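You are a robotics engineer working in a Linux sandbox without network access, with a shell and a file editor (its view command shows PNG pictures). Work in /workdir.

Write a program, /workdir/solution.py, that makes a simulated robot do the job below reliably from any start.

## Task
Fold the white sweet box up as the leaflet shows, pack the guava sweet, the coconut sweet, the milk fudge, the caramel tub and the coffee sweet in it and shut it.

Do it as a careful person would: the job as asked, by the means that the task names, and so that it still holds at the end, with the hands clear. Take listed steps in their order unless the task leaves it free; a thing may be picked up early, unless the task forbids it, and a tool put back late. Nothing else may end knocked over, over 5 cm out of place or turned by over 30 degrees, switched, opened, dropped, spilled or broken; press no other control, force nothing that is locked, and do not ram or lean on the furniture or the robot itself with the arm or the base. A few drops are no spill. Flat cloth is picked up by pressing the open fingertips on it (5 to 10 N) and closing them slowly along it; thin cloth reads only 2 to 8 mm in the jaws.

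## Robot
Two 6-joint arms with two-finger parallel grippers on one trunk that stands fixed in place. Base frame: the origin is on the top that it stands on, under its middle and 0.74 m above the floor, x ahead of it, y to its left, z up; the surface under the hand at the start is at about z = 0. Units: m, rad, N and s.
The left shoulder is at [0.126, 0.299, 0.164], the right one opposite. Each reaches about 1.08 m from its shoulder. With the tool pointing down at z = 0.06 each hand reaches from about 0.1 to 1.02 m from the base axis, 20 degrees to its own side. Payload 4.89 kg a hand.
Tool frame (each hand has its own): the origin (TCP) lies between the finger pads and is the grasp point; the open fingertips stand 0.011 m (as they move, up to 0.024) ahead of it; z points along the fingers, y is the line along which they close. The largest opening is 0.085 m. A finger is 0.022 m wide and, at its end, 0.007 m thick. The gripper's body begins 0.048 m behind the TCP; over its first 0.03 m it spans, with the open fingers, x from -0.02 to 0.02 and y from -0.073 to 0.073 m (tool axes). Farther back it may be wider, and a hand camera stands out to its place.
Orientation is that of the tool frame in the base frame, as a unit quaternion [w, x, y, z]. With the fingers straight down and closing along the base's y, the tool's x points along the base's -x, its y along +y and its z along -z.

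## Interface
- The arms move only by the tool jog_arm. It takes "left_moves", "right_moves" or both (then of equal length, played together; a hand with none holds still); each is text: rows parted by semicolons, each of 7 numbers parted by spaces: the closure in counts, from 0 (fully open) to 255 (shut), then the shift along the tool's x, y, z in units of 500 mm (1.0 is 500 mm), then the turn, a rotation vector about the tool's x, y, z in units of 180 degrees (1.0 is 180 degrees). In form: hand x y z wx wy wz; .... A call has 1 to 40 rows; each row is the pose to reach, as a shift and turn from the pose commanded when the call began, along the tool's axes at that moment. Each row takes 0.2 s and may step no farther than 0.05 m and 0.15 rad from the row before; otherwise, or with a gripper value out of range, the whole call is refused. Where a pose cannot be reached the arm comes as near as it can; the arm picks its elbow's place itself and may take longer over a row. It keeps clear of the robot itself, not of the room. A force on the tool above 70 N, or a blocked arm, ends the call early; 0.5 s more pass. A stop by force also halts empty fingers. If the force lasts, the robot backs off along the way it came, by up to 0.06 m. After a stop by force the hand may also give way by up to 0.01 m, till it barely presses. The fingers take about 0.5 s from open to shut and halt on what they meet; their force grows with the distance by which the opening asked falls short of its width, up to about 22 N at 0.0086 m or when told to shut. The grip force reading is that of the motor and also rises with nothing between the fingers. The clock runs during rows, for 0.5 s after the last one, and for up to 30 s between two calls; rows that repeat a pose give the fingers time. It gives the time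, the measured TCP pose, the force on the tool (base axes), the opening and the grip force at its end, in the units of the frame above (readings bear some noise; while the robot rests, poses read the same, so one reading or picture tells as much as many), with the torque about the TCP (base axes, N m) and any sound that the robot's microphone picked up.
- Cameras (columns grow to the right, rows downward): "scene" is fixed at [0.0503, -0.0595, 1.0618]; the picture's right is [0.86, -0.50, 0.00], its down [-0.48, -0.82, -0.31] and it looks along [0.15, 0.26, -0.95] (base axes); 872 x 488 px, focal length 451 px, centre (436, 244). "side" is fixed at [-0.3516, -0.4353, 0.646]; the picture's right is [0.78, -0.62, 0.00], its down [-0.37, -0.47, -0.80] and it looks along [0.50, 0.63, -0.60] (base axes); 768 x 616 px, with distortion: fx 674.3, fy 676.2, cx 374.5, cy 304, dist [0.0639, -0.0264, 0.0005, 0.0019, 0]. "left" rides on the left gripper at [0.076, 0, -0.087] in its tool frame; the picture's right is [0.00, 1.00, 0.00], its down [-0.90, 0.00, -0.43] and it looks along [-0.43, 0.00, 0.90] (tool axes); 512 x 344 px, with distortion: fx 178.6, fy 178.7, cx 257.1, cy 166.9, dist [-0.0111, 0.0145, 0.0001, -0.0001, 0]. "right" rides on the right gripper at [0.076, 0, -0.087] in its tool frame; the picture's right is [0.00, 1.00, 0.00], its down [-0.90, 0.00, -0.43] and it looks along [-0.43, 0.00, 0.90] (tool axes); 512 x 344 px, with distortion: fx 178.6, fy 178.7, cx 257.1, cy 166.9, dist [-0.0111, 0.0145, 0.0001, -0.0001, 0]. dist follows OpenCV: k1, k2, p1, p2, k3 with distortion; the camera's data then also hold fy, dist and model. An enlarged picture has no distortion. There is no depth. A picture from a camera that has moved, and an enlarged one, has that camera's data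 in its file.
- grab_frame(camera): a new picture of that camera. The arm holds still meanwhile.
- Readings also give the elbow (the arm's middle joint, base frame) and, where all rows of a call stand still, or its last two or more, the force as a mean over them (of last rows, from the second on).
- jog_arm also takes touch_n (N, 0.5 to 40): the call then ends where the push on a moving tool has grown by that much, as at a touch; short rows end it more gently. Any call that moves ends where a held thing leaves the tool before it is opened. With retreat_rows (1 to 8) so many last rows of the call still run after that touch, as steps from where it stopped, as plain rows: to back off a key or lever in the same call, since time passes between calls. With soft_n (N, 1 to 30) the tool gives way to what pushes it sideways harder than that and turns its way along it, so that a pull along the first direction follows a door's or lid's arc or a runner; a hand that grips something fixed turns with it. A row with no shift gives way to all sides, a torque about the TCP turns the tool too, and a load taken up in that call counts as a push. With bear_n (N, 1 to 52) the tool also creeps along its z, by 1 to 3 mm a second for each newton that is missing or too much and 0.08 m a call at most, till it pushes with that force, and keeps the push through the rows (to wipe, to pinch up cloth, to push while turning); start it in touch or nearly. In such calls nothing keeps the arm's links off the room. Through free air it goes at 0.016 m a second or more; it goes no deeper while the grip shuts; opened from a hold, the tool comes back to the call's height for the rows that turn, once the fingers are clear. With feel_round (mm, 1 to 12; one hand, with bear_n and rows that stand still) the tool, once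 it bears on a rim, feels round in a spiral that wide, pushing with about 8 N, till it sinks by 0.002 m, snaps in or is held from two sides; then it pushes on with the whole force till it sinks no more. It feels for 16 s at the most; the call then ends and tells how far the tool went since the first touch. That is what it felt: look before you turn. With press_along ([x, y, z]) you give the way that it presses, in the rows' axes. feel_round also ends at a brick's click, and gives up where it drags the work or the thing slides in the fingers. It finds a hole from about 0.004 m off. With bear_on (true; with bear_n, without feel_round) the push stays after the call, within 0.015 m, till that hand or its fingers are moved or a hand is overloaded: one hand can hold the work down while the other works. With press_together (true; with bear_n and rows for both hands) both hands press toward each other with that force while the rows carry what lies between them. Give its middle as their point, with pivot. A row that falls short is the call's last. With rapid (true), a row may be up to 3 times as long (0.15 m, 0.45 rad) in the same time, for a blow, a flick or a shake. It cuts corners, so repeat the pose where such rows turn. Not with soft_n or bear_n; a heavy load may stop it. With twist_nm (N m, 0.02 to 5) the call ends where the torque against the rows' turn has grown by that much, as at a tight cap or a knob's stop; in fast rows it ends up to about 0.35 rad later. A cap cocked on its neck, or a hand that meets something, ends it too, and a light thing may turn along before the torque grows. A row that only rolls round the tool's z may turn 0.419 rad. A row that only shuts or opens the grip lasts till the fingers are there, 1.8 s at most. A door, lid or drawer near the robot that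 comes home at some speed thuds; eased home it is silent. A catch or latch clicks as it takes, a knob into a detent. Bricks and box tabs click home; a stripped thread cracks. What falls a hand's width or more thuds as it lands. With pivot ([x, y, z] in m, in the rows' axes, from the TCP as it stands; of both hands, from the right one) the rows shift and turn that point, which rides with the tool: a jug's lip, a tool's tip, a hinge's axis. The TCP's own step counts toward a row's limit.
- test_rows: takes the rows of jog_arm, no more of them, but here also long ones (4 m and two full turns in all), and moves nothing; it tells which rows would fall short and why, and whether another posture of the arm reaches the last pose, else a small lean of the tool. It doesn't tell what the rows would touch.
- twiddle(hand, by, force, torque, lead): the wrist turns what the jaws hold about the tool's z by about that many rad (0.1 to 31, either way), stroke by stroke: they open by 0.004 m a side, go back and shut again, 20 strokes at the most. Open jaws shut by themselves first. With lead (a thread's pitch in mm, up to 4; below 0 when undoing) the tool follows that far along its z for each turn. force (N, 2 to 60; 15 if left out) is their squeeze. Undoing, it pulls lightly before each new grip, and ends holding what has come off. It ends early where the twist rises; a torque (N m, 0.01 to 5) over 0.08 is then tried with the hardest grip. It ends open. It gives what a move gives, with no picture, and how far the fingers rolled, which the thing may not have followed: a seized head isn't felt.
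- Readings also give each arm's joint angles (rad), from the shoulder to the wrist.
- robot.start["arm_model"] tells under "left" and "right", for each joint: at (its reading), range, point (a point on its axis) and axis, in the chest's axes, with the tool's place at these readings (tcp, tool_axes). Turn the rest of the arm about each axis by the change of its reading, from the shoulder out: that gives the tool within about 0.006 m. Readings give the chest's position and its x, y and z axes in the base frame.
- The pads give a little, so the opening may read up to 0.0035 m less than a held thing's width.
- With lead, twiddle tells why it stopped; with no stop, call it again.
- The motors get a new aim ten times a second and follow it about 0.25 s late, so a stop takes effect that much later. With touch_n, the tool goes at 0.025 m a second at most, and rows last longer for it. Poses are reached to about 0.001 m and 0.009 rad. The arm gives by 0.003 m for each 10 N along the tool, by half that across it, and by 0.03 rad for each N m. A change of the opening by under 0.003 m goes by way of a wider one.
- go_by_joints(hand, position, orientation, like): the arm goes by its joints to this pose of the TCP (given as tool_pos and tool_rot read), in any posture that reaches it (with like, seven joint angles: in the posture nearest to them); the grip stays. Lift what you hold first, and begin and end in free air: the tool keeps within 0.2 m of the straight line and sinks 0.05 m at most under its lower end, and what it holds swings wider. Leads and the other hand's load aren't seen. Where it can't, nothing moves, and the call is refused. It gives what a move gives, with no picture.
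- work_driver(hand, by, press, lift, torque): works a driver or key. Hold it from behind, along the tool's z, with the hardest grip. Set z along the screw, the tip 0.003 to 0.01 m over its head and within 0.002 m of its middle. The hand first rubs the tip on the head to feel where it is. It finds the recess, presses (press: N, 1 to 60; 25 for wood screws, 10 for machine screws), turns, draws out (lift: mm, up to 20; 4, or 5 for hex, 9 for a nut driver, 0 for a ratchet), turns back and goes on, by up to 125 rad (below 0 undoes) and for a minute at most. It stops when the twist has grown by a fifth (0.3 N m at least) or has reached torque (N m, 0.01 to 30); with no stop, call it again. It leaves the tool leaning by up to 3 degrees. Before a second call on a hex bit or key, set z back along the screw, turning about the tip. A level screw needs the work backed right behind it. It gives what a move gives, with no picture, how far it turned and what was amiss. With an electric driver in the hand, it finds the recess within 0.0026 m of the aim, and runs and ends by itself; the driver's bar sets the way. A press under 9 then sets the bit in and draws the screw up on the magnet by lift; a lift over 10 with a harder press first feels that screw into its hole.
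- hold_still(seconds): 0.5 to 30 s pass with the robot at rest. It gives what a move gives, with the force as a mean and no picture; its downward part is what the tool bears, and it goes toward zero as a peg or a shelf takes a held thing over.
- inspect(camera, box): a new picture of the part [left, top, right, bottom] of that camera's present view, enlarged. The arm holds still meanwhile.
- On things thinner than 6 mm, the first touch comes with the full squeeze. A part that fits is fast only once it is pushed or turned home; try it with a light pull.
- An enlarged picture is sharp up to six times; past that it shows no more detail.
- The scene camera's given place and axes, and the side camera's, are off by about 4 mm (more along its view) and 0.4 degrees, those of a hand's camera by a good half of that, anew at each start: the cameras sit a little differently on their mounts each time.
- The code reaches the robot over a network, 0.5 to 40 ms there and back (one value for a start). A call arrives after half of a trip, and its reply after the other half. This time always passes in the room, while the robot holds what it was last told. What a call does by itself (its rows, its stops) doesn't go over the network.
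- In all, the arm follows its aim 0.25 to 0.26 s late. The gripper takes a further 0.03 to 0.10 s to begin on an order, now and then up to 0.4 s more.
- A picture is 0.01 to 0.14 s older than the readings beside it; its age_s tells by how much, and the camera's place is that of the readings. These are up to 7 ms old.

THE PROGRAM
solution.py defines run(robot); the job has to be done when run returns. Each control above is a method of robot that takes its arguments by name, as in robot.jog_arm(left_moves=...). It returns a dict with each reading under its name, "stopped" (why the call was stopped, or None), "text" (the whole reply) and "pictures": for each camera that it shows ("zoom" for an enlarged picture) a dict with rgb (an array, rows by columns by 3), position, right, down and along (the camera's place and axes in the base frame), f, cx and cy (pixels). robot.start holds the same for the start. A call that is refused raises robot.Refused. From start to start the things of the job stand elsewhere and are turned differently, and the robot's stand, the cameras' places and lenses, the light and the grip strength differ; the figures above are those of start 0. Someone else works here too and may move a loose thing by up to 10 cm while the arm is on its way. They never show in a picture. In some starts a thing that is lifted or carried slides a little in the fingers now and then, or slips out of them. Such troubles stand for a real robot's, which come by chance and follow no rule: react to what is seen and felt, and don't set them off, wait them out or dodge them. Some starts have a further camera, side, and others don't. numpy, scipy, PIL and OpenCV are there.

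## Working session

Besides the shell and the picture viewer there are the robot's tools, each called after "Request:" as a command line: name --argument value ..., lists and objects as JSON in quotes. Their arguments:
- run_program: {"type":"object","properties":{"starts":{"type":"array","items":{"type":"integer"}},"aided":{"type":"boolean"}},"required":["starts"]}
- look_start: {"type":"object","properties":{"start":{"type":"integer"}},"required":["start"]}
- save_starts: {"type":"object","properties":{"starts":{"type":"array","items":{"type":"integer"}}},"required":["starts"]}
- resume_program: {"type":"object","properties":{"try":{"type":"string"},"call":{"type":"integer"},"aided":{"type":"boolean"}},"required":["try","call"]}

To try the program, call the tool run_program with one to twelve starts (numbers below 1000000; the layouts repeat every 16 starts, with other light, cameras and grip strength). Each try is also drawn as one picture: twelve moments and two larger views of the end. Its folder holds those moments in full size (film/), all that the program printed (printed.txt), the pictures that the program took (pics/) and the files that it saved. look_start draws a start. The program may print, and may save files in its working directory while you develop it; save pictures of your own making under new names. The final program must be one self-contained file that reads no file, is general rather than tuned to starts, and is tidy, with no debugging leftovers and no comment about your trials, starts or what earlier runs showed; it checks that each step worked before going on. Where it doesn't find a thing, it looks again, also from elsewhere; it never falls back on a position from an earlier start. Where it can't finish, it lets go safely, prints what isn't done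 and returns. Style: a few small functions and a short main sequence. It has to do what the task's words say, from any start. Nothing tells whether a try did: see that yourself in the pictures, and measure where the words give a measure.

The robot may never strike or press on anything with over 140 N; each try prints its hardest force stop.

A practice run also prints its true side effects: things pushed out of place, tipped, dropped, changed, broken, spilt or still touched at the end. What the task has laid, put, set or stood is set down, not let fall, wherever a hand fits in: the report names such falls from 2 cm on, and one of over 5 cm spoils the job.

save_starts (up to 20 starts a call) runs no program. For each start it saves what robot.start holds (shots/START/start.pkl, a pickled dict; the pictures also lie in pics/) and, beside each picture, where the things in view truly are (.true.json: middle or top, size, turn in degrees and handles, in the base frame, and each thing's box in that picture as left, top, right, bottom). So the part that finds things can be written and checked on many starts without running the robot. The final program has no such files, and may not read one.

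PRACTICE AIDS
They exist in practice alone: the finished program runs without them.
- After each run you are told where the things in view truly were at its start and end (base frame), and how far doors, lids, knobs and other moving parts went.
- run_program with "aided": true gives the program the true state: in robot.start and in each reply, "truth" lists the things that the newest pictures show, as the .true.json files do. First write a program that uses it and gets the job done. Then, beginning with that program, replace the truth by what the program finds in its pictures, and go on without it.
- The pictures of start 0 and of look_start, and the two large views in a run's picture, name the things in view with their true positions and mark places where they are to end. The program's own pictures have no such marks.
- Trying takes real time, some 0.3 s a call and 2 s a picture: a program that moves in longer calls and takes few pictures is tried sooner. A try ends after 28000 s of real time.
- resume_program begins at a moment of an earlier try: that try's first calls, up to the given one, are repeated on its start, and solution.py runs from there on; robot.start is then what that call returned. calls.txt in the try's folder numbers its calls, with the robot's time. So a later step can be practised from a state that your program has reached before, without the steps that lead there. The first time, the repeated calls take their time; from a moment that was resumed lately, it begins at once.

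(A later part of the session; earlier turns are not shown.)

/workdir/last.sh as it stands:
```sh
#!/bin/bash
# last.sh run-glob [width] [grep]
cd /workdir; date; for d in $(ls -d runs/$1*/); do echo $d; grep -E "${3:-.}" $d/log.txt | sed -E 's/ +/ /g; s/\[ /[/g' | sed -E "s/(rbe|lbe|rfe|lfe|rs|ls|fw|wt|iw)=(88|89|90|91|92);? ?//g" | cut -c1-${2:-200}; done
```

Request:
run_program --starts '[3,9,13]' --aided true

```text
start 3: the program ran to its end; ended at 592 s after 347 calls; force stops 0; side effects: none; picture: runs/056_start3/film.png
truly, at the start (base frame, m): white sweet box middle [0.107, 0.16, 0.002], turned 172.0 degrees; guava sweet middle [0.331, 0.303, 0.018], turned -87.0 degrees; white sweet box inside top [0.107, 0.159, 0.003], turned 172.0 degrees; coconut sweet middle [0.329, 0.213, 0.018], turned -91.0 degrees; milk fudge middle [0.327, 0.123, 0.018], turned -97.0 degrees; caramel tub middle [0.324, 0.033, 0.018], turned -91.0 degrees; coffee sweet middle [0.322, -0.057, 0.018], turned -88.0 degrees; sweet box leaflet middle [0.529, 0.156, 0.133], turned -90.0 degrees; yellow face cloth middle [0.356, 0.613, 0.02], its own corners [[0.258, 0.627, 0.003], [0.335, 0.555, 0.003], [0.529, 0.632, 0.003], [0.325, 0.723, 0.005]], 34% lying open; sweets board middle [0.327, 0.123, 0.005], turned -91.0 degrees; white sweet box left side middle [0.223, 0.144, 0.002], turned to 0.0 degrees (shut 90.0, open 0.0); white sweet box left back ear middle [0.207, 0.037, 0.002], turned to 0.0 degrees (shut 90.0, open 0.0); white sweet box left front ear middle [0.238, 0.253, 0.002], turned to -0.0 degrees (shut 90.0, open 0.0); white sweet box left lid wing middle [0.182, -0.068, 0.002], turned to 0.0 degrees (shut 90.0, open 0.0)
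truly, at the end (base frame, m): white sweet box middle [0.088, 0.195, 0.002], turned 91.0 degrees; guava sweet middle [0.117, 0.226, 0.012], turned -90.0 degrees; white sweet box inside top [0.086, 0.194, 0.003], turned 91.0 degrees; coconut sweet middle [0.055, 0.247, 0.012], turned -90.0 degrees; milk fudge middle [0.056, 0.196, 0.012], turned -89.0 degrees; caramel tub middle [0.056, 0.145, 0.012], turned -90.0 degrees; coffee sweet middle [0.117, 0.166, 0.012], turned -90.0 degrees; white sweet box wall top middle [0.169, 0.196, 0.051], turned to 88.5 degrees (shut 90.0, open 0.0); white sweet box lid flap middle [0.161, 0.196, 0.03], turned to 86.9 degrees (shut 90.0, open 0.0); white sweet box front wall middle [0.172, 0.196, 0.026], turned to 89.4 degrees (shut 90.0, open 0.0); white sweet box inner wall middle [0.165, 0.196, 0.027], turned to 90.6 degrees (shut 90.0, open 0.0); white sweet box back wall middle [0.003, 0.193, 0.026], turned to 87.5 degrees (shut 90.0, open 0.0); white sweet box right front ear middle [0.168, 0.258, 0.026], turned to 89.6 degrees (shut 90.0, open 0.0); white sweet box left front ear middle [0.17, 0.134, 0.026], turned to 89.6 degrees (shut 90.0, open 0.0); white sweet box lid middle [0.081, 0.194, 0.05], turned to 92.7 degrees (shut 90.0, open 0.0); white sweet box right back ear middle [0.006, 0.257, 0.026], turned to 89.4 degrees (shut 90.0, open 0.0)
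truly, parts that move: white sweet box left side turns from 90 (shut) to 0 (open) degrees: 0 at the start, 0 to 161.2 on the way, 90.2 at the end; white sweet box left back ear turns from 90 (shut) to 0 (open) degrees: 0 at the start, -78.9 to 172 on the way, 89.4 at the end; white sweet box left front ear turns from 90 (shut) to 0 (open) degrees: -0 at the start, -78.8 to 172 on the way, 89.6 at the end; white sweet box left lid wing turns from 90 (shut) to 0 (open) degrees: 0 at the start, 0 to 172 on the way, 101.6 at the end; white sweet box lid flap turns from 90 (shut) to 0 (open) degrees: 0 at the start, -39.6 to 98.4 on the way, 86.9 at the end; white sweet box lid turns from 90 (shut) to 0 (open) degrees: 0 at the start, -1.6 to 92.7 on the way, 92.7 at the end; white sweet box back wall turns from 90 (shut) to 0 (open) degrees: -0 at the start, -0.8 to 90.5 on the way, 87.5 at the end; white sweet box front wall turns from 90 (shut) to 0 (open) degrees: -0 at the start, -0 to 90.6 on the way, 89.4 at the end
The box is folded, packed and shut.

start 9: the program ran to its end; ended at 643 s after 375 calls; force stops 0; side effects: none; picture: runs/056_start9/film.png
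truly, at the start (base frame, m): white sweet box middle [0.047, -0.157, 0.002], turned 180.0 degrees; guava sweet middle [0.281, 0.044, 0.018], turned -88.0 degrees; white sweet box inside top [0.047, -0.158, 0.003], turned 180.0 degrees; coconut sweet middle [0.278, -0.046, 0.018], turned -92.0 degrees; milk fudge middle [0.275, -0.136, 0.018], turned -98.0 degrees; caramel tub middle [0.271, -0.226, 0.018], turned -92.0 degrees; coffee sweet middle [0.268, -0.316, 0.018], turned -89.0 degrees; sweet box leaflet middle [0.44, -0.148, 0.133], turned -89.0 degrees; sweets board middle [0.275, -0.136, 0.005], turned -92.0 degrees; red sock middle [0.294, -0.603, 0.008], its own corners (two of the hem, then the upper outer ends) [[0.153, -0.571, 0.012], [0.289, -0.669, 0.008], [0.446, -0.591, 0.011], [0.418, -0.542, 0.016]], the middle of its top edge [0.266, -0.599, 0.006], 100% lying open; red sock middle [0.294, -0.599, 0.002], its own corners (two of the hem, then the upper outer ends) [[0.152, -0.567, 0.004], [0.289, -0.666, 0.002], [0.447, -0.588, 0.003], [0.417, -0.536, 0.006]], the middle of its top edge [0.266, -0.595, 0.001], 100% lying open; white sweet box left front ear middle [0.163, -0.048, 0.002], turned to -0.0 degrees (shut 90.0, open 0.0); white sweet box left side middle [0.163, -0.158, 0.002], turned to 0.0 degrees (shut 90.0, open 0.0); white sweet box left back ear middle [0.162, -0.266, 0.002], turned to 0.0 degrees (shut 90.0, open 0.0)
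truly, at the end (base frame, m): white sweet box middle [0.088, -0.194, 0.002], turned 90.0 degrees; guava sweet middle [0.117, -0.222, 0.012], turned -88.0 degrees; coconut sweet middle [0.055, -0.247, 0.012], turned -92.0 degrees; milk fudge middle [0.055, -0.191, 0.012], turned -90.0 degrees; caramel tub middle [0.055, -0.142, 0.012], turned -92.0 degrees; coffee sweet middle [0.116, -0.164, 0.012], turned -90.0 degrees; white sweet box wall top middle [0.169, -0.195, 0.051], turned to 85.6 degrees (shut 90.0, open 0.0); white sweet box lid flap middle [0.161, -0.195, 0.031], turned to 87.3 degrees (shut 90.0, open 0.0); white sweet box front wall middle [0.173, -0.195, 0.026], turned to 89.4 degrees (shut 90.0, open 0.0); white sweet box inner wall middle [0.166, -0.195, 0.027], turned to 93.5 degrees (shut 90.0, open 0.0); white sweet box left front ear middle [0.169, -0.257, 0.026], turned to 89.6 degrees (shut 90.0, open 0.0); white sweet box back wall middle [0.003, -0.194, 0.026], turned to 87.4 degrees (shut 90.0, open 0.0); white sweet box right front ear middle [0.17, -0.132, 0.026], turned to 89.6 degrees (shut 90.0, open 0.0); white sweet box lid middle [0.081, -0.194, 0.051], turned to 92.4 degrees (shut 90.0, open 0.0); white sweet box left back ear middle [0.007, -0.258, 0.026], turned to 89.4 degrees (shut 90.0, open 0.0); white sweet box right back ear middle [0.008, -0.13, 0.026], turned to 89.4 degrees (shut 90.0, open 0.0)
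truly, parts that move: white sweet box left front ear turns from 90 (shut) to 0 (open) degrees: -0 at the start, -78.9 to 172 on the way, 89.6 at the end; white sweet box left side turns from 90 (shut) to 0 (open) degrees: 0 at the start, 0 to 161.4 on the way, 90.1 at the end; white sweet box left back ear turns from 90 (shut) to 0 (open) degrees: 0 at the start, -78.8 to 172 on the way, 89.4 at the end; white sweet box inner wall turns from 90 (shut) to 0 (open) degrees: 0 at the start, 0 to 110.7 on the way, 93.5 at the end; white sweet box wall top turns from 90 (shut) to 0 (open) degrees: -0 at the start, -0 to 97.6 on the way, 85.6 at the end; white sweet box left lid wing turns from 90 (shut) to 0 (open) degrees: 0 at the start, 0 to 172 on the way, 101.4 at the end; white sweet box back wall turns from 90 (shut) to 0 (open) degrees: -0 at the start, -0 to 90.5 on the way, 87.4 at the end; white sweet box front wall turns from 90 (shut) to 0 (open) degrees: -0 at the start, -0 to 90.6 on the way, 89.4 at the end
The box is folded, packed and shut.

start 13: the program ran to its end; ended at 589 s after 343 calls; force stops 0; side effects: none; picture: runs/056_start13/film.png
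truly, at the start (base frame, m): white sweet box middle [0.032, 0.201, 0.002], turned 156.0 degrees; guava sweet middle [0.243, 0.108, 0.018], turned 90.0 degrees; white sweet box inside top [0.031, 0.199, 0.003], turned 156.0 degrees; coconut sweet middle [0.249, 0.198, 0.018], turned 86.0 degrees; milk fudge middle [0.255, 0.288, 0.018], turned 80.0 degrees; caramel tub middle [0.261, 0.378, 0.018], turned 86.0 degrees; coffee sweet middle [0.267, 0.468, 0.018], turned 89.0 degrees; sweet box leaflet middle [0.444, 0.213, 0.133], turned -87.0 degrees; yellow face cloth middle [0.306, 0.663, 0.02], its own corners [[0.208, 0.677, 0.003], [0.285, 0.605, 0.003], [0.479, 0.682, 0.003], [0.275, 0.773, 0.005]], 34% lying open; sweets board middle [0.255, 0.288, 0.005], turned 86.0 degrees; white sweet box left side middle [0.138, 0.153, 0.002], turned to 0.0 degrees (shut 90.0, open 0.0); white sweet box left front ear middle [0.183, 0.253, 0.002], turned to -0.0 degrees (shut 90.0, open 0.0); white sweet box left back ear middle [0.093, 0.054, 0.002], turned to 0.0 degrees (shut 90.0, open 0.0)
truly, at the end (base frame, m): white sweet box middle [0.093, 0.192, 0.002], turned 91.0 degrees; guava sweet middle [0.122, 0.222, 0.012], turned 90.0 degrees; white sweet box inside top [0.091, 0.192, 0.003], turned 91.0 degrees; coconut sweet middle [0.061, 0.243, 0.012], turned 88.0 degrees; milk fudge middle [0.061, 0.191, 0.012], turned 92.0 degrees; caramel tub middle [0.058, 0.139, 0.012], turned 90.0 degrees; coffee sweet middle [0.12, 0.162, 0.012], turned 91.0 degrees; white sweet box wall top middle [0.174, 0.194, 0.051], turned to 88.8 degrees (shut 90.0, open 0.0); white sweet box lid flap middle [0.165, 0.194, 0.031], turned to 87.3 degrees (shut 90.0, open 0.0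); white sweet box front wall middle [0.177, 0.194, 0.026], turned to 89.4 degrees (shut 90.0, open 0.0); white sweet box inner wall middle [0.17, 0.194, 0.027], turned to 90.4 degrees (shut 90.0, open 0.0); white sweet box right front ear middle [0.172, 0.256, 0.026], turned to 89.6 degrees (shut 90.0, open 0.0); white sweet box back wall middle [0.007, 0.191, 0.026], turned to 87.4 degrees (shut 90.0, open 0.0); white sweet box left front ear middle [0.175, 0.132, 0.026], turned to 89.6 degrees (shut 90.0, open 0.0); white sweet box lid middle [0.086, 0.192, 0.051], turned to 92.3 degrees (shut 90.0, open 0.0); white sweet box left back ear middle [0.013, 0.127, 0.026], turned to 89.4 degrees (shut 90.0, open 0.0)
truly, parts that move: white sweet box left side turns from 90 (shut) to 0 (open) degrees: 0 at the start, 0 to 161.2 on the way, 90.1 at the end; white sweet box left front ear turns from 90 (shut) to 0 (open) degrees: -0 at the start, -78.9 to 172 on the way, 89.6 at the end; white sweet box left back ear turns from 90 (shut) to 0 (open) degrees: 0 at the start, -78.9 to 172 on the way, 89.4 at the end; white sweet box left lid wing turns from 90 (shut) to 0 (open) degrees: 0 at the start, 0 to 172 on the way, 101.4 at the end; white sweet box front wall turns from 90 (shut) to 0 (open) degrees: -0 at the start, -0 to 90.6 on the way, 89.4 at the end; white sweet box wall top turns from 90 (shut) to 0 (open) degrees: -0 at the start, -0 to 97.4 on the way, 88.8 at the end; white sweet box inner wall turns from 90 (shut) to 0 (open) degrees: -0 at the start, -0 to 109.3 on the way, 90.4 at the end; white sweet box back wall turns from 90 (shut) to 0 (open) degrees: -0 at the start, -0.1 to 90.6 on the way, 87.4 at the end
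The box is folded, packed and shut.
```

```bash
cd /workdir && ./last.sh 056 130 "FAILED|RETRY|searching|survey|shut|end |!" ; grep -E "see |spot|down" runs/056_start3/log.txt | cut -c1-120
```

```text
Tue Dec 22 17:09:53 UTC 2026
runs/056_start13/
survey [33. 195. -24.] 0.131 [258. 285. -4.] 0.56
 [266.7] ! heard: click, click
[538.9] see shut_lid [90,193,-88] d0.2 q1.00 n250 err [-0.4,1.0,0.5]
[588.8] see shut_lid [93,193,-88] d0.2 q1.00 n345 err [-0.1,1.0,0.7]
shut [87. 92.3 88. ]
[588.8] end r: p=[198,201,174] F=[0.3,-1.0,0.0] w=0.0 || BOX [93,192,2] -89 t0; bw=87; l=92; lf=87; 
runs/056_start3/
survey [111. 153. -8.] 0.174 [329. 125. -2.] 0.81
 [266.4] ! heard: click, click
 [330.9] ! stopped in row 16 (left hand): the held thing left the tool; the commanded pose is now the measured one
 [367.3] ! stopped in row 16 (left hand): the held thing left the tool; the commanded pose is now the measured one
[541.2] see shut_lid [86,195,-89] d0.2 q1.00 n229 err [-0.7,0.9,-0.2]
[591.8] see shut_lid [88,194,-89] d0.2 q1.00 n308 err [-0.3,-0.6,0.3]
shut [85.3 94.2 88. ]
[591.8] end r: p=[199,199,174] F=[0.0,-0.1,0.3] w=0.2 || BOX [88,195,2] -89 t0; bw=88; l=93; lf=87; 
runs/056_start9/
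survey [45. -157. -2.] 0.126 [273. -132. -2.] 0.51
 [308.5] ! heard: click, click
 [372.9] ! stopped in row 16 (right hand): the held thing left the tool; the commanded pose is now the measured one
[592.6] see shut_lid [85,194,-90] d0.2 q0.94 n278 err [-1.9,0.1,0.2]
[643.2] see shut_lid [87,194,-90] d0.2 q1.00 n357 err [-1.4,-0.3,0.1]
shut [88. 92.8 88. ]
[643.2] end r: p=[198,201,173] F=[1.1,-0.1,-0.2] w=0.2 || BOX [88,194,2] -90 t0; bw=87; iw=94; l=92; lf=87; wt=86
[28.5] see calibrate [107,159,-8] d0.2 q1.00 n1696 err [-0.2,-0.6,-0.0]
[42.3] see fold_side_walls/bring_blank [43,180,-6] d0.5 q0.99 n180 err [-0.2,-1.5,0.0]
[51.7] see fold_side_walls/bring_blank [32,184,-6] d0.5 q0.99 n186 err [-0.3,-1.4,0.3]
[57.4] see fold_side_walls/bring_blank/hold [32,185,-6] d0.3 q0.99 n127 err [0.5,-0.6,0.1]
[89.2] see fold_side_walls [30,186,-6] d0.3 q1.00 n228 err [-0.7,-0.5,-0.4]
[96.8] see fold_side_walls/carry [30,174,0] d0.3 q1.00 n230 err [-0.7,-0.4,-0.2]
[102.1] see fold_side_walls/hold [31,172,0] d0.5 q0.99 n208 err [-0.4,-2.2,0.0]
[124.9] see fold_side_walls [31,173,0] d0.4 q0.98 n161 err [-0.0,0.1,0.6]
[144.9] see fold_ears [32,172,-1] d0.6 q0.99 n160 err [-0.1,-1.1,0.4]
[151.2] see fold_ears/hold [32,175,0] d0.6 q1.00 n215 err [-0.1,1.0,0.6]
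[168.7] see fold_ears [31,176,0] d0.6 q1.00 n215 err [-0.3,0.8,0.5]
[191.2] see fold_ears [30,175,0] d0.5 q0.99 n139 err [0.4,-0.2,-0.3]
[202.3] see fold_ears/carry [29,200,-91] d0.5 q0.99 n260 err [-0.8,-1.1,-0.1]
[209.5] see fold_ears/hold [31,199,-91] d0.2 q0.99 n314 err [-1.1,-1.2,0.1]
[230.1] see fold_front_wall [32,198,-91] d0.2 q1.00 n308 err [-0.8,-1.3,-0.1]
[275.2] see fold_lid [34,198,-91] d0.2 q0.96 n251 err [0.1,-1.6,-0.2]
[282.2] see fold_lid/carry [31,206,-92] d0.2 q0.93 n223 err [0.6,0.0,-0.4]
[290.6] see fold_lid/hold [28,207,-92] d1.0 q0.99 n199 err [-2.0,-0.4,-0.1]
[310.6] see fold_lid [28,208,-92] d0.8 q1.00 n225 err [-0.7,-0.1,0.2]
[346.9] see fold_lid [27,209,-91] d0.9 q1.00 n205 err [-1.0,0.7,0.6]
[383.2] see fold_lid [26,211,-91] d1.0 q0.99 n194 err [-1.8,0.6,0.6]
[407.0] see pack_sweets [28,208,-92] d0.3 q1.00 n207 err [0.8,-0.6,-0.3]
[416.8] see pack_sweets/carry [78,195,-90] d1.3 q0.98 n138 err [0.2,-1.3,-0.0]
[420.3] see pack_sweets/pack [78,196,-90] d0.2 q1.00 n223 err [0.1,0.4,0.2]
[422.1] spot guav far [331,303,-85] s0.87 err [-0.1,0.0] z0.018 t0
[424.6] spot guav 100 [331,304,-87] s1.69 err [-0.1,0.7] z0.018 t0
[425.9] spot guav 38 [332,303,-88] s1.56 err [0.6,0.0] z0.018 t0
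[433.8] spot guav held [107,227,-92] s1.39 err [-0.7,-0.9] z0.08 t0
[440.3] down 6.5 r: p=[107,218,32] F=[-0.1,0.1,0.7] w=36.0 || BOX [79,196,2] -90 t0; bw=35; fw=89; iw=90; lfe=90; ls=90;
[443.0] spot guav laid [110,228,-90] s1.70 err [-1.0,0.8] z0.012 t0
[444.5] see pack_sweets/pack [82,196,-90] d0.2 q1.00 n251 err [-0.8,0.2,-0.0]
[446.4] spot coco far [328,216,-90] s0.88 err [-0.8,3.0] z0.018 t0
[448.3] spot coco 100 [329,214,-90] s1.50 err [-0.4,0.7] z0.018 t0
[449.5] spot coco 38 [329,214,-90] s1.80 err [-0.4,0.7] z0.018 t0
[458.0] spot coco held [52,247,-90] s1.44 err [0.2,-0.1] z0.08 t0
[464.5] down 6.5 r: p=[51,242,30] F=[0.3,-0.2,0.1] w=47.7 || BOX [83,196,2] -90 t0; bw=34; fw=89; iw=90; lbe=91; ls=90; 
[467.1] spot coco laid [51,249,-90] s1.45 err [-0.4,-0.1] z0.012 t0
[468.9] see pack_sweets/pack [82,196,-90] d0.2 q1.00 n231 err [-0.7,-0.0,-0.0]
[470.9] spot milk far [324,118,-97] s0.94 err [-2.8,-4.7] z0.018 t0
[472.5] spot milk 100 [326,123,-97] s1.14 err [-0.8,0.0] z0.018 t0
[473.7] spot milk 38 [326,123,-97] s1.49 err [-0.8,0.0] z0.018 t0
[482.4] spot milk held [49,193,-90] s1.65 err [-0.4,-0.7] z0.081 t0
[489.0] down 6.5 r: p=[51,194,30] F=[0.8,0.3,-0.4] w=43.9 || BOX [83,196,2] -90 t0; bw=34; fw=89; iw=90; lbe=91; lfe=90;
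[491.4] spot milk laid [51,198,-90] s1.12 err [-0.4,-0.0] z0.012 t0
[492.9] see pack_sweets/pack [82,196,-90] d0.2 q1.00 n223 err [-0.9,0.4,-0.1]
[494.8] spot cara far [324,34,-90] s1.35 err [0.2,1.0] z0.018 t0
[496.3] spot cara 100 [324,33,-90] s1.70 err [-0.1,0.0] z0.018 t0
[497.5] spot cara 38 [324,33,-90] s1.71 err [-0.1,0.0] z0.018 t0
[505.7] spot cara held [51,143,-90] s1.67 err [-0.6,0.1] z0.079 t0
[512.2] down 6.5 r: p=[51,147,28] F=[-0.4,-0.2,2.7] w=47.3 || BOX [83,196,2] -90 t0; bw=34; fw=89; iw=90; lbe=91; lfe=90
[514.6] spot cara laid [50,146,-90] s1.65 err [-0.6,0.1] z0.012 t0
[516.4] see pack_sweets/pack [82,196,-90] d0.2 q1.00 n249 err [-0.8,-0.1,-0.1]
[518.3] spot coff far [322,-55,-88] s1.10 err [-0.4,2.0] z0.018 t0
[520.4] spot coff 100 [322,-56,-88] s1.59 err [-0.4,1.3] z0.018 t0
[521.7] spot coff 38 [322,-56,-88] s1.70 err [-0.4,0.7] z0.018 t0
[530.5] spot coff held [109,166,-92] s1.28 err [-0.5,-0.1] z0.078 t0
[537.0] down 6.5 r: p=[112,158,33] F=[-0.4,1.4,2.7] w=34.0 || BOX [83,196,2] -90 t0; bw=34; fw=89; iw=90; lbe=90; lfe=90
[539.6] spot coff laid [115,166,-90] s1.55 err [-1.2,0.9] z0.012 t0
[541.2] see shut_lid [86,195,-89] d0.2 q1.00 n229 err [-0.7,0.9,-0.2]
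[591.8] see shut_lid [88,194,-89] d0.2 q1.00 n308 err [-0.3,-0.6,0.3]
```

```bash
cd /workdir && ls src && cat final.sh exp.sh last.sh && cat src/a_core.py src/e_main.py
```

```text
a_core.py
b_see.py
b_vote.py
b_watch.py
c_fold.py
d_pack.py
e_main.py
z_dev.py
#!/bin/bash
cd /workdir; cat src/a_core.py src/b_see.py src/b_vote.py src/b_watch.py src/c_fold.py src/d_pack.py src/e_main.py | grep -v '# dev$' > solution.py; python3 -m py_compile solution.py && wc -l solution.py
#!/bin/bash
cd /workdir; cat src/a_core.py src/b_see.py src/b_vote.py src/b_watch.py src/c_fold.py src/d_pack.py src/e_main.py src/z_dev.py $1 > solution.py; python3 -m py_compile solution.py && echo built
#!/bin/bash
# last.sh run-glob [width] [grep]
cd /workdir; date; for d in $(ls -d runs/$1*/); do echo $d; grep -E "${3:-.}" $d/log.txt | sed -E 's/ +/ /g; s/\[ /[/g' | sed -E "s/(rbe|lbe|rfe|lfe|rs|ls|fw|wt|iw)=(88|89|90|91|92);? ?//g" | cut -c1-${2:-200}; done
"""Fold the sweet box as its leaflet shows, pack the five sweets in it and shut it.

The box's own frame has its origin in the middle of the base, x across the side walls and
y toward the front wall. Lengths within a Frame are in mm, all angles in degrees.
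"""
import re

import cv2
import numpy as np
from scipy.spatial.transform import Rotation

HANDS = LEFT, RIGHT = "left", "right"
OTHER = {LEFT: RIGHT, RIGHT: LEFT}
SIDE = {LEFT: -1, RIGHT: 1}         # the side wall that each hand works on
UP = np.array([0.0, 0.0, 1.0])
DOWN = np.diag([-1.0, 1.0, -1.0])   # tool axes with the fingers straight down
STAY = None                         # a waypoint that repeats the one before


class Failed(Exception):
    """A step did not come out as it should."""


def require(condition, trouble):
    if not condition:
        raise Failed(trouble)


# ---------------------------------------------------------------- poses

def about(axis, degrees):
    return Rotation.from_euler(axis, degrees, degrees=True).as_matrix()


def sin(degrees):
    return np.sin(np.radians(degrees))


def cos(degrees):
    return np.cos(np.radians(degrees))


def tip_reach(gap):
    """How far (m) the fingertips stand ahead of the TCP with the jaws gap mm apart."""
    return (np.sqrt(57.5 ** 2 - (gap / 2 - 5.7) ** 2) - 33.5) / 1000


def closure(gap):
    return int(np.clip(round(255 * (1 - gap / 85)), 0, 255))


def jaws(tips, along, across, gap=0):
    """The waypoint with the fingertips' middle at tips, pointing along, closing across."""
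    axes = np.column_stack([np.cross(across, along), across, along])
    return tips - along * tip_reach(gap), axes, closure(gap)


def opened(pose, gap):
    return pose[0], pose[1], closure(gap)


def shut(pose):
    return opened(pose, 0)


def shifted(pose, by):
    return pose[0] + by, pose[1], pose[2]


class Frame:
    """A level frame on the table. Its origin and the points that it gives are in m."""

    def __init__(self, x, y, yaw):
        self.x, self.y, self.yaw, self.place = x, y, yaw, np.array([x, y, yaw], float)
        self.origin, self.axes = np.array([x, y, 0]) / 1000, about("z", yaw)

    def point(self, *mm):
        return self.origin + self.axes @ mm / 1000

    def local(self, point):
        return (point - self.origin) @ self.axes * 1000

    def moved(self, x, y, yaw=0):
        return Frame(*self.point(x, y, 0)[:2] * 1000, self.yaw + yaw)

    def distance(self, other):
        return np.hypot(self.x - other.x, self.y - other.y)

    def tool(self, x, y, z, yaw=0, lean_x=0, lean_y=0, gap=0):
        """Fingers down with their lowest corner at z, the wrist leaning toward +x and +y."""
        lean = Rotation.from_rotvec(np.radians([-lean_y, lean_x, 0])).as_matrix()
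        axes = self.axes @ lean @ about("z", yaw) @ DOWN
        corner = 11 * abs(axes[2, 0]) + 4.2 * abs(axes[2, 1])
        return jaws(self.point(x, y, z + corner), axes[:, 2], axes[:, 1], gap)


TABLE = Frame(0, 0, 0)


# ---------------------------------------------------------------- moving

def rows_through(start, way, step, turn):
    """Cut a list of waypoints into rows that the arm accepts."""
    rows = []
    for goal in way:
        goal = start if goal is STAY else goal
        shift = goal[0] - start[0]
        swing = Rotation.from_matrix(start[1].T @ goal[1]).as_rotvec()
        count = max(1, int(np.ceil(max(np.linalg.norm(shift) / step, np.linalg.norm(swing) / turn) - 1e-6)))
        rows += [(start[0] + shift * k, start[1] @ Rotation.from_rotvec(swing * k).as_matrix(), goal[2])
                 for k in np.arange(1, count + 1) / count]
        start = goal
    return rows


class Arms:
    """Moves the hands through waypoints (position, axes, closure) in the base frame.

    After mirror() the hands swap their names and y its sign, in readings and moves alike.
    """

    def __init__(self, robot):
        self.robot, self.now, self.heard = robot, robot.start, ""
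        self.real, self.flip = {hand: hand for hand in HANDS}, np.ones(3)
        self.goal = {hand: (*self.pose(hand), closure(self.gap(hand))) for hand in HANDS}
        self.aim = dict(self.goal)      # what the robot holds; a stop parts it from the goal
        restore(self)  # dev

    def mirror(self):
        self.real, self.flip = OTHER, np.array([1, -1, 1])
        self.goal = {OTHER[hand]: (*self.reflect(position, axes), grip) for hand, (position, axes, grip) in self.goal.items()}
        self.aim = dict(self.goal)

    def reflect(self, position, axes):
        return position * self.flip, axes * np.outer(self.flip, self.flip)

    def reading(self, hand, name):
        return np.array(self.now[f"{self.real[hand]}_{name}"])

    def pose(self, hand):
        return self.reflect(self.reading(hand, "tool_pos"), Rotation.from_quat(np.roll(self.reading(hand, "tool_rot"), -1)).as_matrix())

    def gap(self, hand):
        return self.reading(hand, "grip_width") * 1000

    def force(self, hand):
        return self.reading(hand, "contact_force") * self.flip

    def tips(self, hand):
        position, axes = self.pose(hand)
        return position + axes[:, 2] * tip_reach(self.gap(hand))

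    def wait(self, seconds):
        self.now = self.robot.hold_still(seconds=seconds)

    def rise(self, hand, mm=85):
        self.go(hand, shifted(self.goal[hand], UP * mm / 1000))

    def withdraw(self, hand):
        """Let go, and draw the hand back along its fingers."""
        pose = opened(self.goal[hand], self.gap(hand) + 20)
        self.go(hand, *[shifted(pose, -pose[1][:, 2] * mm / 1000) for mm in (3, 3, 3, 85)], step=0.02)

    def go(self, hand, *way, step=0.04, turn=0.13):
        """Card that springs off a finger ends a call as a lost load does: the rest is then sent anew."""
        rows = rows_through(self.aim[hand], way, step, turn)
        for _ in range(len(rows) // 40 + 6):
            done = self.play(hand, rows[:40])
            rows = rows_through(self.aim[hand], rows[done:], 0.045, 0.145)
            if not rows:
                return
        raise Failed(f"the {self.real[hand]} hand keeps being stopped")

    def text(self, hand, rows):
        position, axes = self.aim[hand][:2]
        lines = []
        for row in rows:
            shift, swing = self.reflect((row[0] - position) @ axes, axes.T @ row[1])
            numbers = np.r_[shift / 0.5, Rotation.from_matrix(swing).as_rotvec() / np.pi]
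            lines.append(f"{row[2]} " + " ".join(f"{n:.6f}" for n in numbers))
        return ";".join(lines)

    def play(self, hand, rows):
        """Send one call, and give the number of rows that it finished."""
        moves, other = {hand: rows}, OTHER[hand]
        if self.aim[other] is not self.goal[other]:
            moves[other] = [self.goal[other]] * len(rows)
        self.now = self.robot.jog_arm(**{self.real[h] + "_moves": self.text(h, moves[h]) for h in moves})
        self.heard += " ".join(re.findall(r"heard:.*", self.now["text"]))
        for h in moves:
            self.aim[h] = self.goal[h] = moves[h][-1]
        stop = self.now["stopped"]
        short = "out of reach" in self.now["text"] and np.linalg.norm(self.pose(hand)[0] - rows[-1][0]) > 0.004
        if stop or short:
            self.aim.update({h: (*self.pose(h), self.goal[h][2]) for h in (HANDS if stop else [hand])})
        keep(self)  # dev
        if short or stop and "left the tool" not in stop:
            self.goal = dict(self.aim)
            raise Failed(stop or f"the {self.real[hand]} hand cannot reach its place")
        row = re.search(r"row (\d+)", stop or "")
        return int(row[1]) - 1 if row else len(rows)


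# ---------------------------------------------------------------- the job

SURVEY = {LEFT: TABLE.tool(300, 200, 250, 0, 20), RIGHT: TABLE.tool(300, -200, 250, 0, 20)}
CALIBRATION = [(LEFT, TABLE.tool(130, 200, 170)), (LEFT, TABLE.tool(0, 190, 150, -60, -10)), (LEFT, LOOK[LEFT]),
               (RIGHT, LOOK_BACK), (RIGHT, TABLE.tool(160, 200, 150, 160, 15)), (RIGHT, LOOK[RIGHT])]

# where and how a hand holds the base down, so that the other hand and the panels pass it
PIN_FIRST_WALL = 30, -25, (160, 24, -10)
PIN_SECOND_WALL = -35, 12, (-25, -25, 0)
PIN_EARS = 48, 25, (180, 27, -5)
PIN_FRONT = -10, -66, (-88, -37, 0)
PIN_LID = 10, 15, (180, 20, 0), 11


def clear_of_board(eyes, reach, most=30):
    """The x for the box at which what stands out by reach mm stays off the board."""
    board = eyes.board
    edge = board.x - 36 - np.tan(np.radians(board.yaw)) * np.clip(np.array([50, 350]) - board.y, -220, 220)
    return min(most, edge.min() - reach)


def front_leftward(box):
    """The base's frame, by half a turn about if its front points to the right."""
    return box.moved(0, 0, -180 * (box.yaw > 90))


def hold(arms, eyes, hand, spot, pose=None):
    """Pin the base with one hand, and see with the other that the finger stands where it should."""
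    for _ in range(3):
        eyes.guide(hand, lambda arms, hand, box: pin(arms, hand, front_leftward(box), *spot))
        box = front_leftward(eyes.find_box(OTHER[hand], pose))
        if np.linalg.norm(box.local(arms.tips(hand))[:2] - spot[:2]) < 15:
            return
        arms.rise(hand)
    raise Failed("the box does not stay under the finger")


def carry(eyes, hand, action, goals, *grip, pose=None):
    """Carry the box through goals till it is seen at the last one."""
    for _ in range(3):
        eyes.guide(hand, action, goals, *grip, pose=pose)
        eyes.box, goals = goals[-1], goals[-1:]
        box = eyes.find_box(hand, pose)
        if box.distance(goals[0]) < 10 and abs(box.yaw - goals[0].yaw) < 5:
            return
    raise Failed("the box does not come to its place")


def survey(arms, eyes):
    """Find the blank and the board. The work is done on the left, so a blank on the right is seen mirrored."""
    for hand in sorted(HANDS, key=lambda hand: abs(arms.pose(hand)[0][1])):
        arms.go(hand, SURVEY[hand])
    scene = arms.robot.start["pictures"]["scene"]
    views = [View(scene, arms.flip, colour_cast(scene))]
    for shift in ELSEWHERE:
        views += [eyes.view(hand, shifted(SURVEY[hand], shift)) for hand in HANDS]
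        blank, blank_score = search_wood(views, box_outline(eyes.angles.values()), (80, 0, 90), (120, 300, 180), (12, 12, 5))
        board, board_score = search_wood(views, across(rectangle(72, 440), 25, (-7, 7), 9), (300, 0, 0), (120, 350, 30), (10, 15, 3))
        log('survey', blank.round(), round(blank_score, 3), board.round(), round(board_score, 2))  # dev
        if blank_score > 0.07 and board_score > 0.35:
            break
    else:
        raise Failed("the blank and the board are not to be seen")
    if blank[1] < 0:
        arms.mirror()
        blank, board = blank * (1, -1, -1) + (0, 0, 180), board * (1, -1, -1)
    eyes.box, eyes.board = Frame(*blank), Frame(*board)


def calibrate(arms, eyes):
    """Find how the cameras sit on the hands, from the blank seen from six sides."""
    for _ in range(3):
        views = [eyes.view(hand, pose) for hand, pose in CALIBRATION]
        if eyes.fit(views, np.repeat((2, 0.25), 3)) is not None:
            eyes.mounts = {view.hand: view.mount for view in views}
            return park(arms, LEFT)
        arms.go(RIGHT, SURVEY[RIGHT])
    raise Failed("the blank does not look as it should")


def bring_blank(arms, eyes):
    """Drag the blank to where both hands reach it, and hold it there."""
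    for _ in range(10):
        box = front_leftward(eyes.box)
        goal = Frame(min(box.x, clear_of_board(eyes, 178)), 190 + 1.2 * box.yaw, 0)
        if box.distance(goal) < 8:
            hold(arms, eyes, RIGHT, PIN_FIRST_WALL)
            if eyes.box.distance(goal) < 15:
                return
        else:
            eyes.guide(RIGHT, lambda arms, hand, box: drag(arms, hand, front_leftward(box), goal))
            eyes.box = Frame(goal.x, goal.y, eyes.box.yaw)
        arms.rise(RIGHT)
        eyes.find_box(RIGHT)
    raise Failed("the blank does not come to its place")


def drag(arms, hand, box, goal):
    pin(arms, hand, box, *PIN_FIRST_WALL, depth=1)
    arms.go(hand, shifted(arms.goal[hand], 1.25 * (goal.origin - box.origin)), STAY, step=0.012)     # the finger slips a little


def fold_near_wall(arms, eyes):
    """Fold the wall on the left hand's side while the right hand holds the base, then let that go."""
    side = 1 if eyes.box.yaw > 90 else -1
    eyes.guide(LEFT, lambda arms, hand, box: fold_wall(arms, hand, front_leftward(box), 27, -13, 8))
    eyes.angles.update({("wall", side): 92, ("ear", side, -1): -44, ("ear", side, 1): -44})
    park(arms, RIGHT)


def turn_blank(arms, eyes):
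    """Give a blank that lies the wrong way round half a turn, by its first wall."""
    arms.go(RIGHT, TABLE.tool(300, -50, 200, 90))
    eyes.find_box(LEFT)
    x, end = clear_of_board(eyes, 218, 0), Frame(clear_of_board(eyes, 178), 195, 180)
    goals = [Frame(x, 235, 30), Frame(x, 235, 140), end]
    eyes.guide(LEFT, lambda arms, hand, box: carry_by_wall(arms, hand, front_leftward(box), goals, 0, 0, (3, 3)))
    eyes.box = end.moved(0, 0, -180)
    arms.go(LEFT, TABLE.tool(100, 150, 170, 30), TABLE.tool(-100, 170, 170, -60), PARK[LEFT])
    arms.go(RIGHT, PARK[RIGHT])
    eyes.find_box(RIGHT)


def fold_side_walls(arms, eyes):
    bring_blank(arms, eyes)
    if eyes.box.yaw > 90:
        fold_near_wall(arms, eyes)
        turn_blank(arms, eyes)
        hold(arms, eyes, RIGHT, PIN_FIRST_WALL)
    fold_near_wall(arms, eyes)
    eyes.find_box(LEFT)
    carry(eyes, LEFT, carry_by_wall, [Frame(clear_of_board(eyes, 178), 174, 0)], -18, -10, (6, 1))
    hold(arms, eyes, LEFT, PIN_SECOND_WALL)
    if not eyes.angles["wall", 1]:
        eyes.guide(RIGHT, fold_wall, -45, 0, 3)
        eyes.angles.update({("wall", 1): 92, ("ear", 1, -1): -44, ("ear", 1, 1): -44})
        eyes.find_box(RIGHT)


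def turn_in_ear(eyes, hand, end, lean_y, lean_out):
    eyes.guide(hand, fold_ear, end, lean_y, lean_out)
    eyes.angles.update({("wall", SIDE[hand]): 90, ("ear", SIDE[hand], end): 92})


def fold_ears(arms, eyes):
    """Three ears are reached as the box lies; for the fourth it is turned with its front ahead."""
    turn_in_ear(eyes, RIGHT, -1, 0, 12)
    park(arms, LEFT)
    eyes.find_box(RIGHT)
    hold(arms, eyes, RIGHT, PIN_EARS)
    turn_in_ear(eyes, LEFT, -1, 10, 15)
    eyes.find_box(LEFT)
    turn_in_ear(eyes, LEFT, 1, -17, 15)
    arms.go(LEFT, PARK[LEFT], TABLE.tool(-250, 330, 150, -90, -10))
    arms.rise(RIGHT)
    eyes.find_box(RIGHT)
    way = (178, 20, 195, -15), (218, 0, 195, -45), (218, 10, 195, -70), (218, 30, 205, -90)
    goals = [Frame(clear_of_board(eyes, reach, x), y, yaw) for reach, x, y, yaw in way]
    carry(eyes, RIGHT, carry_by_wall, goals, 35, 8, (3, 2), pose=LOOK_BACK)
    hold(arms, eyes, LEFT, PIN_FRONT)
    turn_in_ear(eyes, RIGHT, 1, 10, 10)


def fold_front_wall(arms, eyes):
    fold_front(arms, RIGHT, eyes.find_box(RIGHT))
    eyes.angles.update(front=90, rim=90, inner=90)
    arms.rise(LEFT, 90)
    arms.go(LEFT, TABLE.tool(-200, 215, 150, -90, -45), TABLE.tool(-330, 205, 100, -90, -70))


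def fold_lid(arms, eyes):
    eyes.find_box(RIGHT)
    carry(eyes, RIGHT, carry_by_front, [Frame(30, 205, -92)])
    behind = facing_lid(eyes.box)
    hold(arms, eyes, RIGHT, PIN_LID, behind)
    eyes.guide(LEFT, raise_lid, pose=behind)
    eyes.angles.update(back=37, lid=5, flap=-12)
    for side in (-1, 1):
        eyes.find_box(LEFT, behind)
        eyes.guide(LEFT, fold_wing, side, pose=behind)
        crease_wing(arms, LEFT, eyes.box, side)
        eyes.angles["wing", side] = 100
    eyes.find_box(LEFT, behind)
    eyes.guide(LEFT, fold_flap, pose=behind)
    eyes.angles.update(flap=55)
    arms.go(LEFT, TABLE.tool(-280, 200, 260, -90, -70))
    arms.rise(RIGHT)


def pack_sweets(arms, eyes):
    eyes.find_box(RIGHT)
    carry(eyes, RIGHT, carry_by_front, [Frame(clear_of_board(eyes, 112, 78), 195, -90)], pose=LOOK_BACK)
    for name in SWEETS:
        pack(arms, eyes, name)


def shut_lid(arms, eyes):
    box = eyes.find_box(RIGHT, OVER_BOX)
    lower_lid(arms, box)
    tuck_flap(arms, box)
    arms.wait(3)
    eyes.angles.update(back=88, lid=92, flap=88)
    state = eyes.fit([eyes.view(RIGHT, OVER_BOX)], play=8)
    log('shut', None if state is None else state[7:10].round(1))  # dev
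    say(arms, 'end', RIGHT)  # dev


STEPS = [("find the blank", survey), ("calibrate the hand cameras", calibrate), ("fold the side walls", fold_side_walls),
         ("fold the ears", fold_ears), ("fold the front wall", fold_front_wall), ("fold the lid", fold_lid),
         ("pack the sweets", pack_sweets), ("shut the box", shut_lid)]


def let_go(arms):
    for hand in HANDS:
        try:
            if arms.tips(hand)[2] < 0.25:
                arms.withdraw(hand)
        except (Failed, arms.robot.Refused) as trouble:
            print(f"The {arms.real[hand]} hand is not clear: {trouble}.")


def run(robot):
    arms = Arms(robot)
    eyes = Eyes(arms)
    for index, (_, step) in enumerate(STEPS):
        try:
            if skipped(arms, eyes, index): continue  # dev
            step(arms, eyes)
        except (Failed, robot.Refused) as trouble:
            log('FAILED', trouble); say(arms, 'end', LEFT); say(arms, 'end', RIGHT)  # dev
            let_go(arms)
            print(f"Stopped: {trouble}. Not done: {', '.join(what for what, _ in STEPS[index:])}.")
            return
    print("The box is folded, packed and shut.")
```

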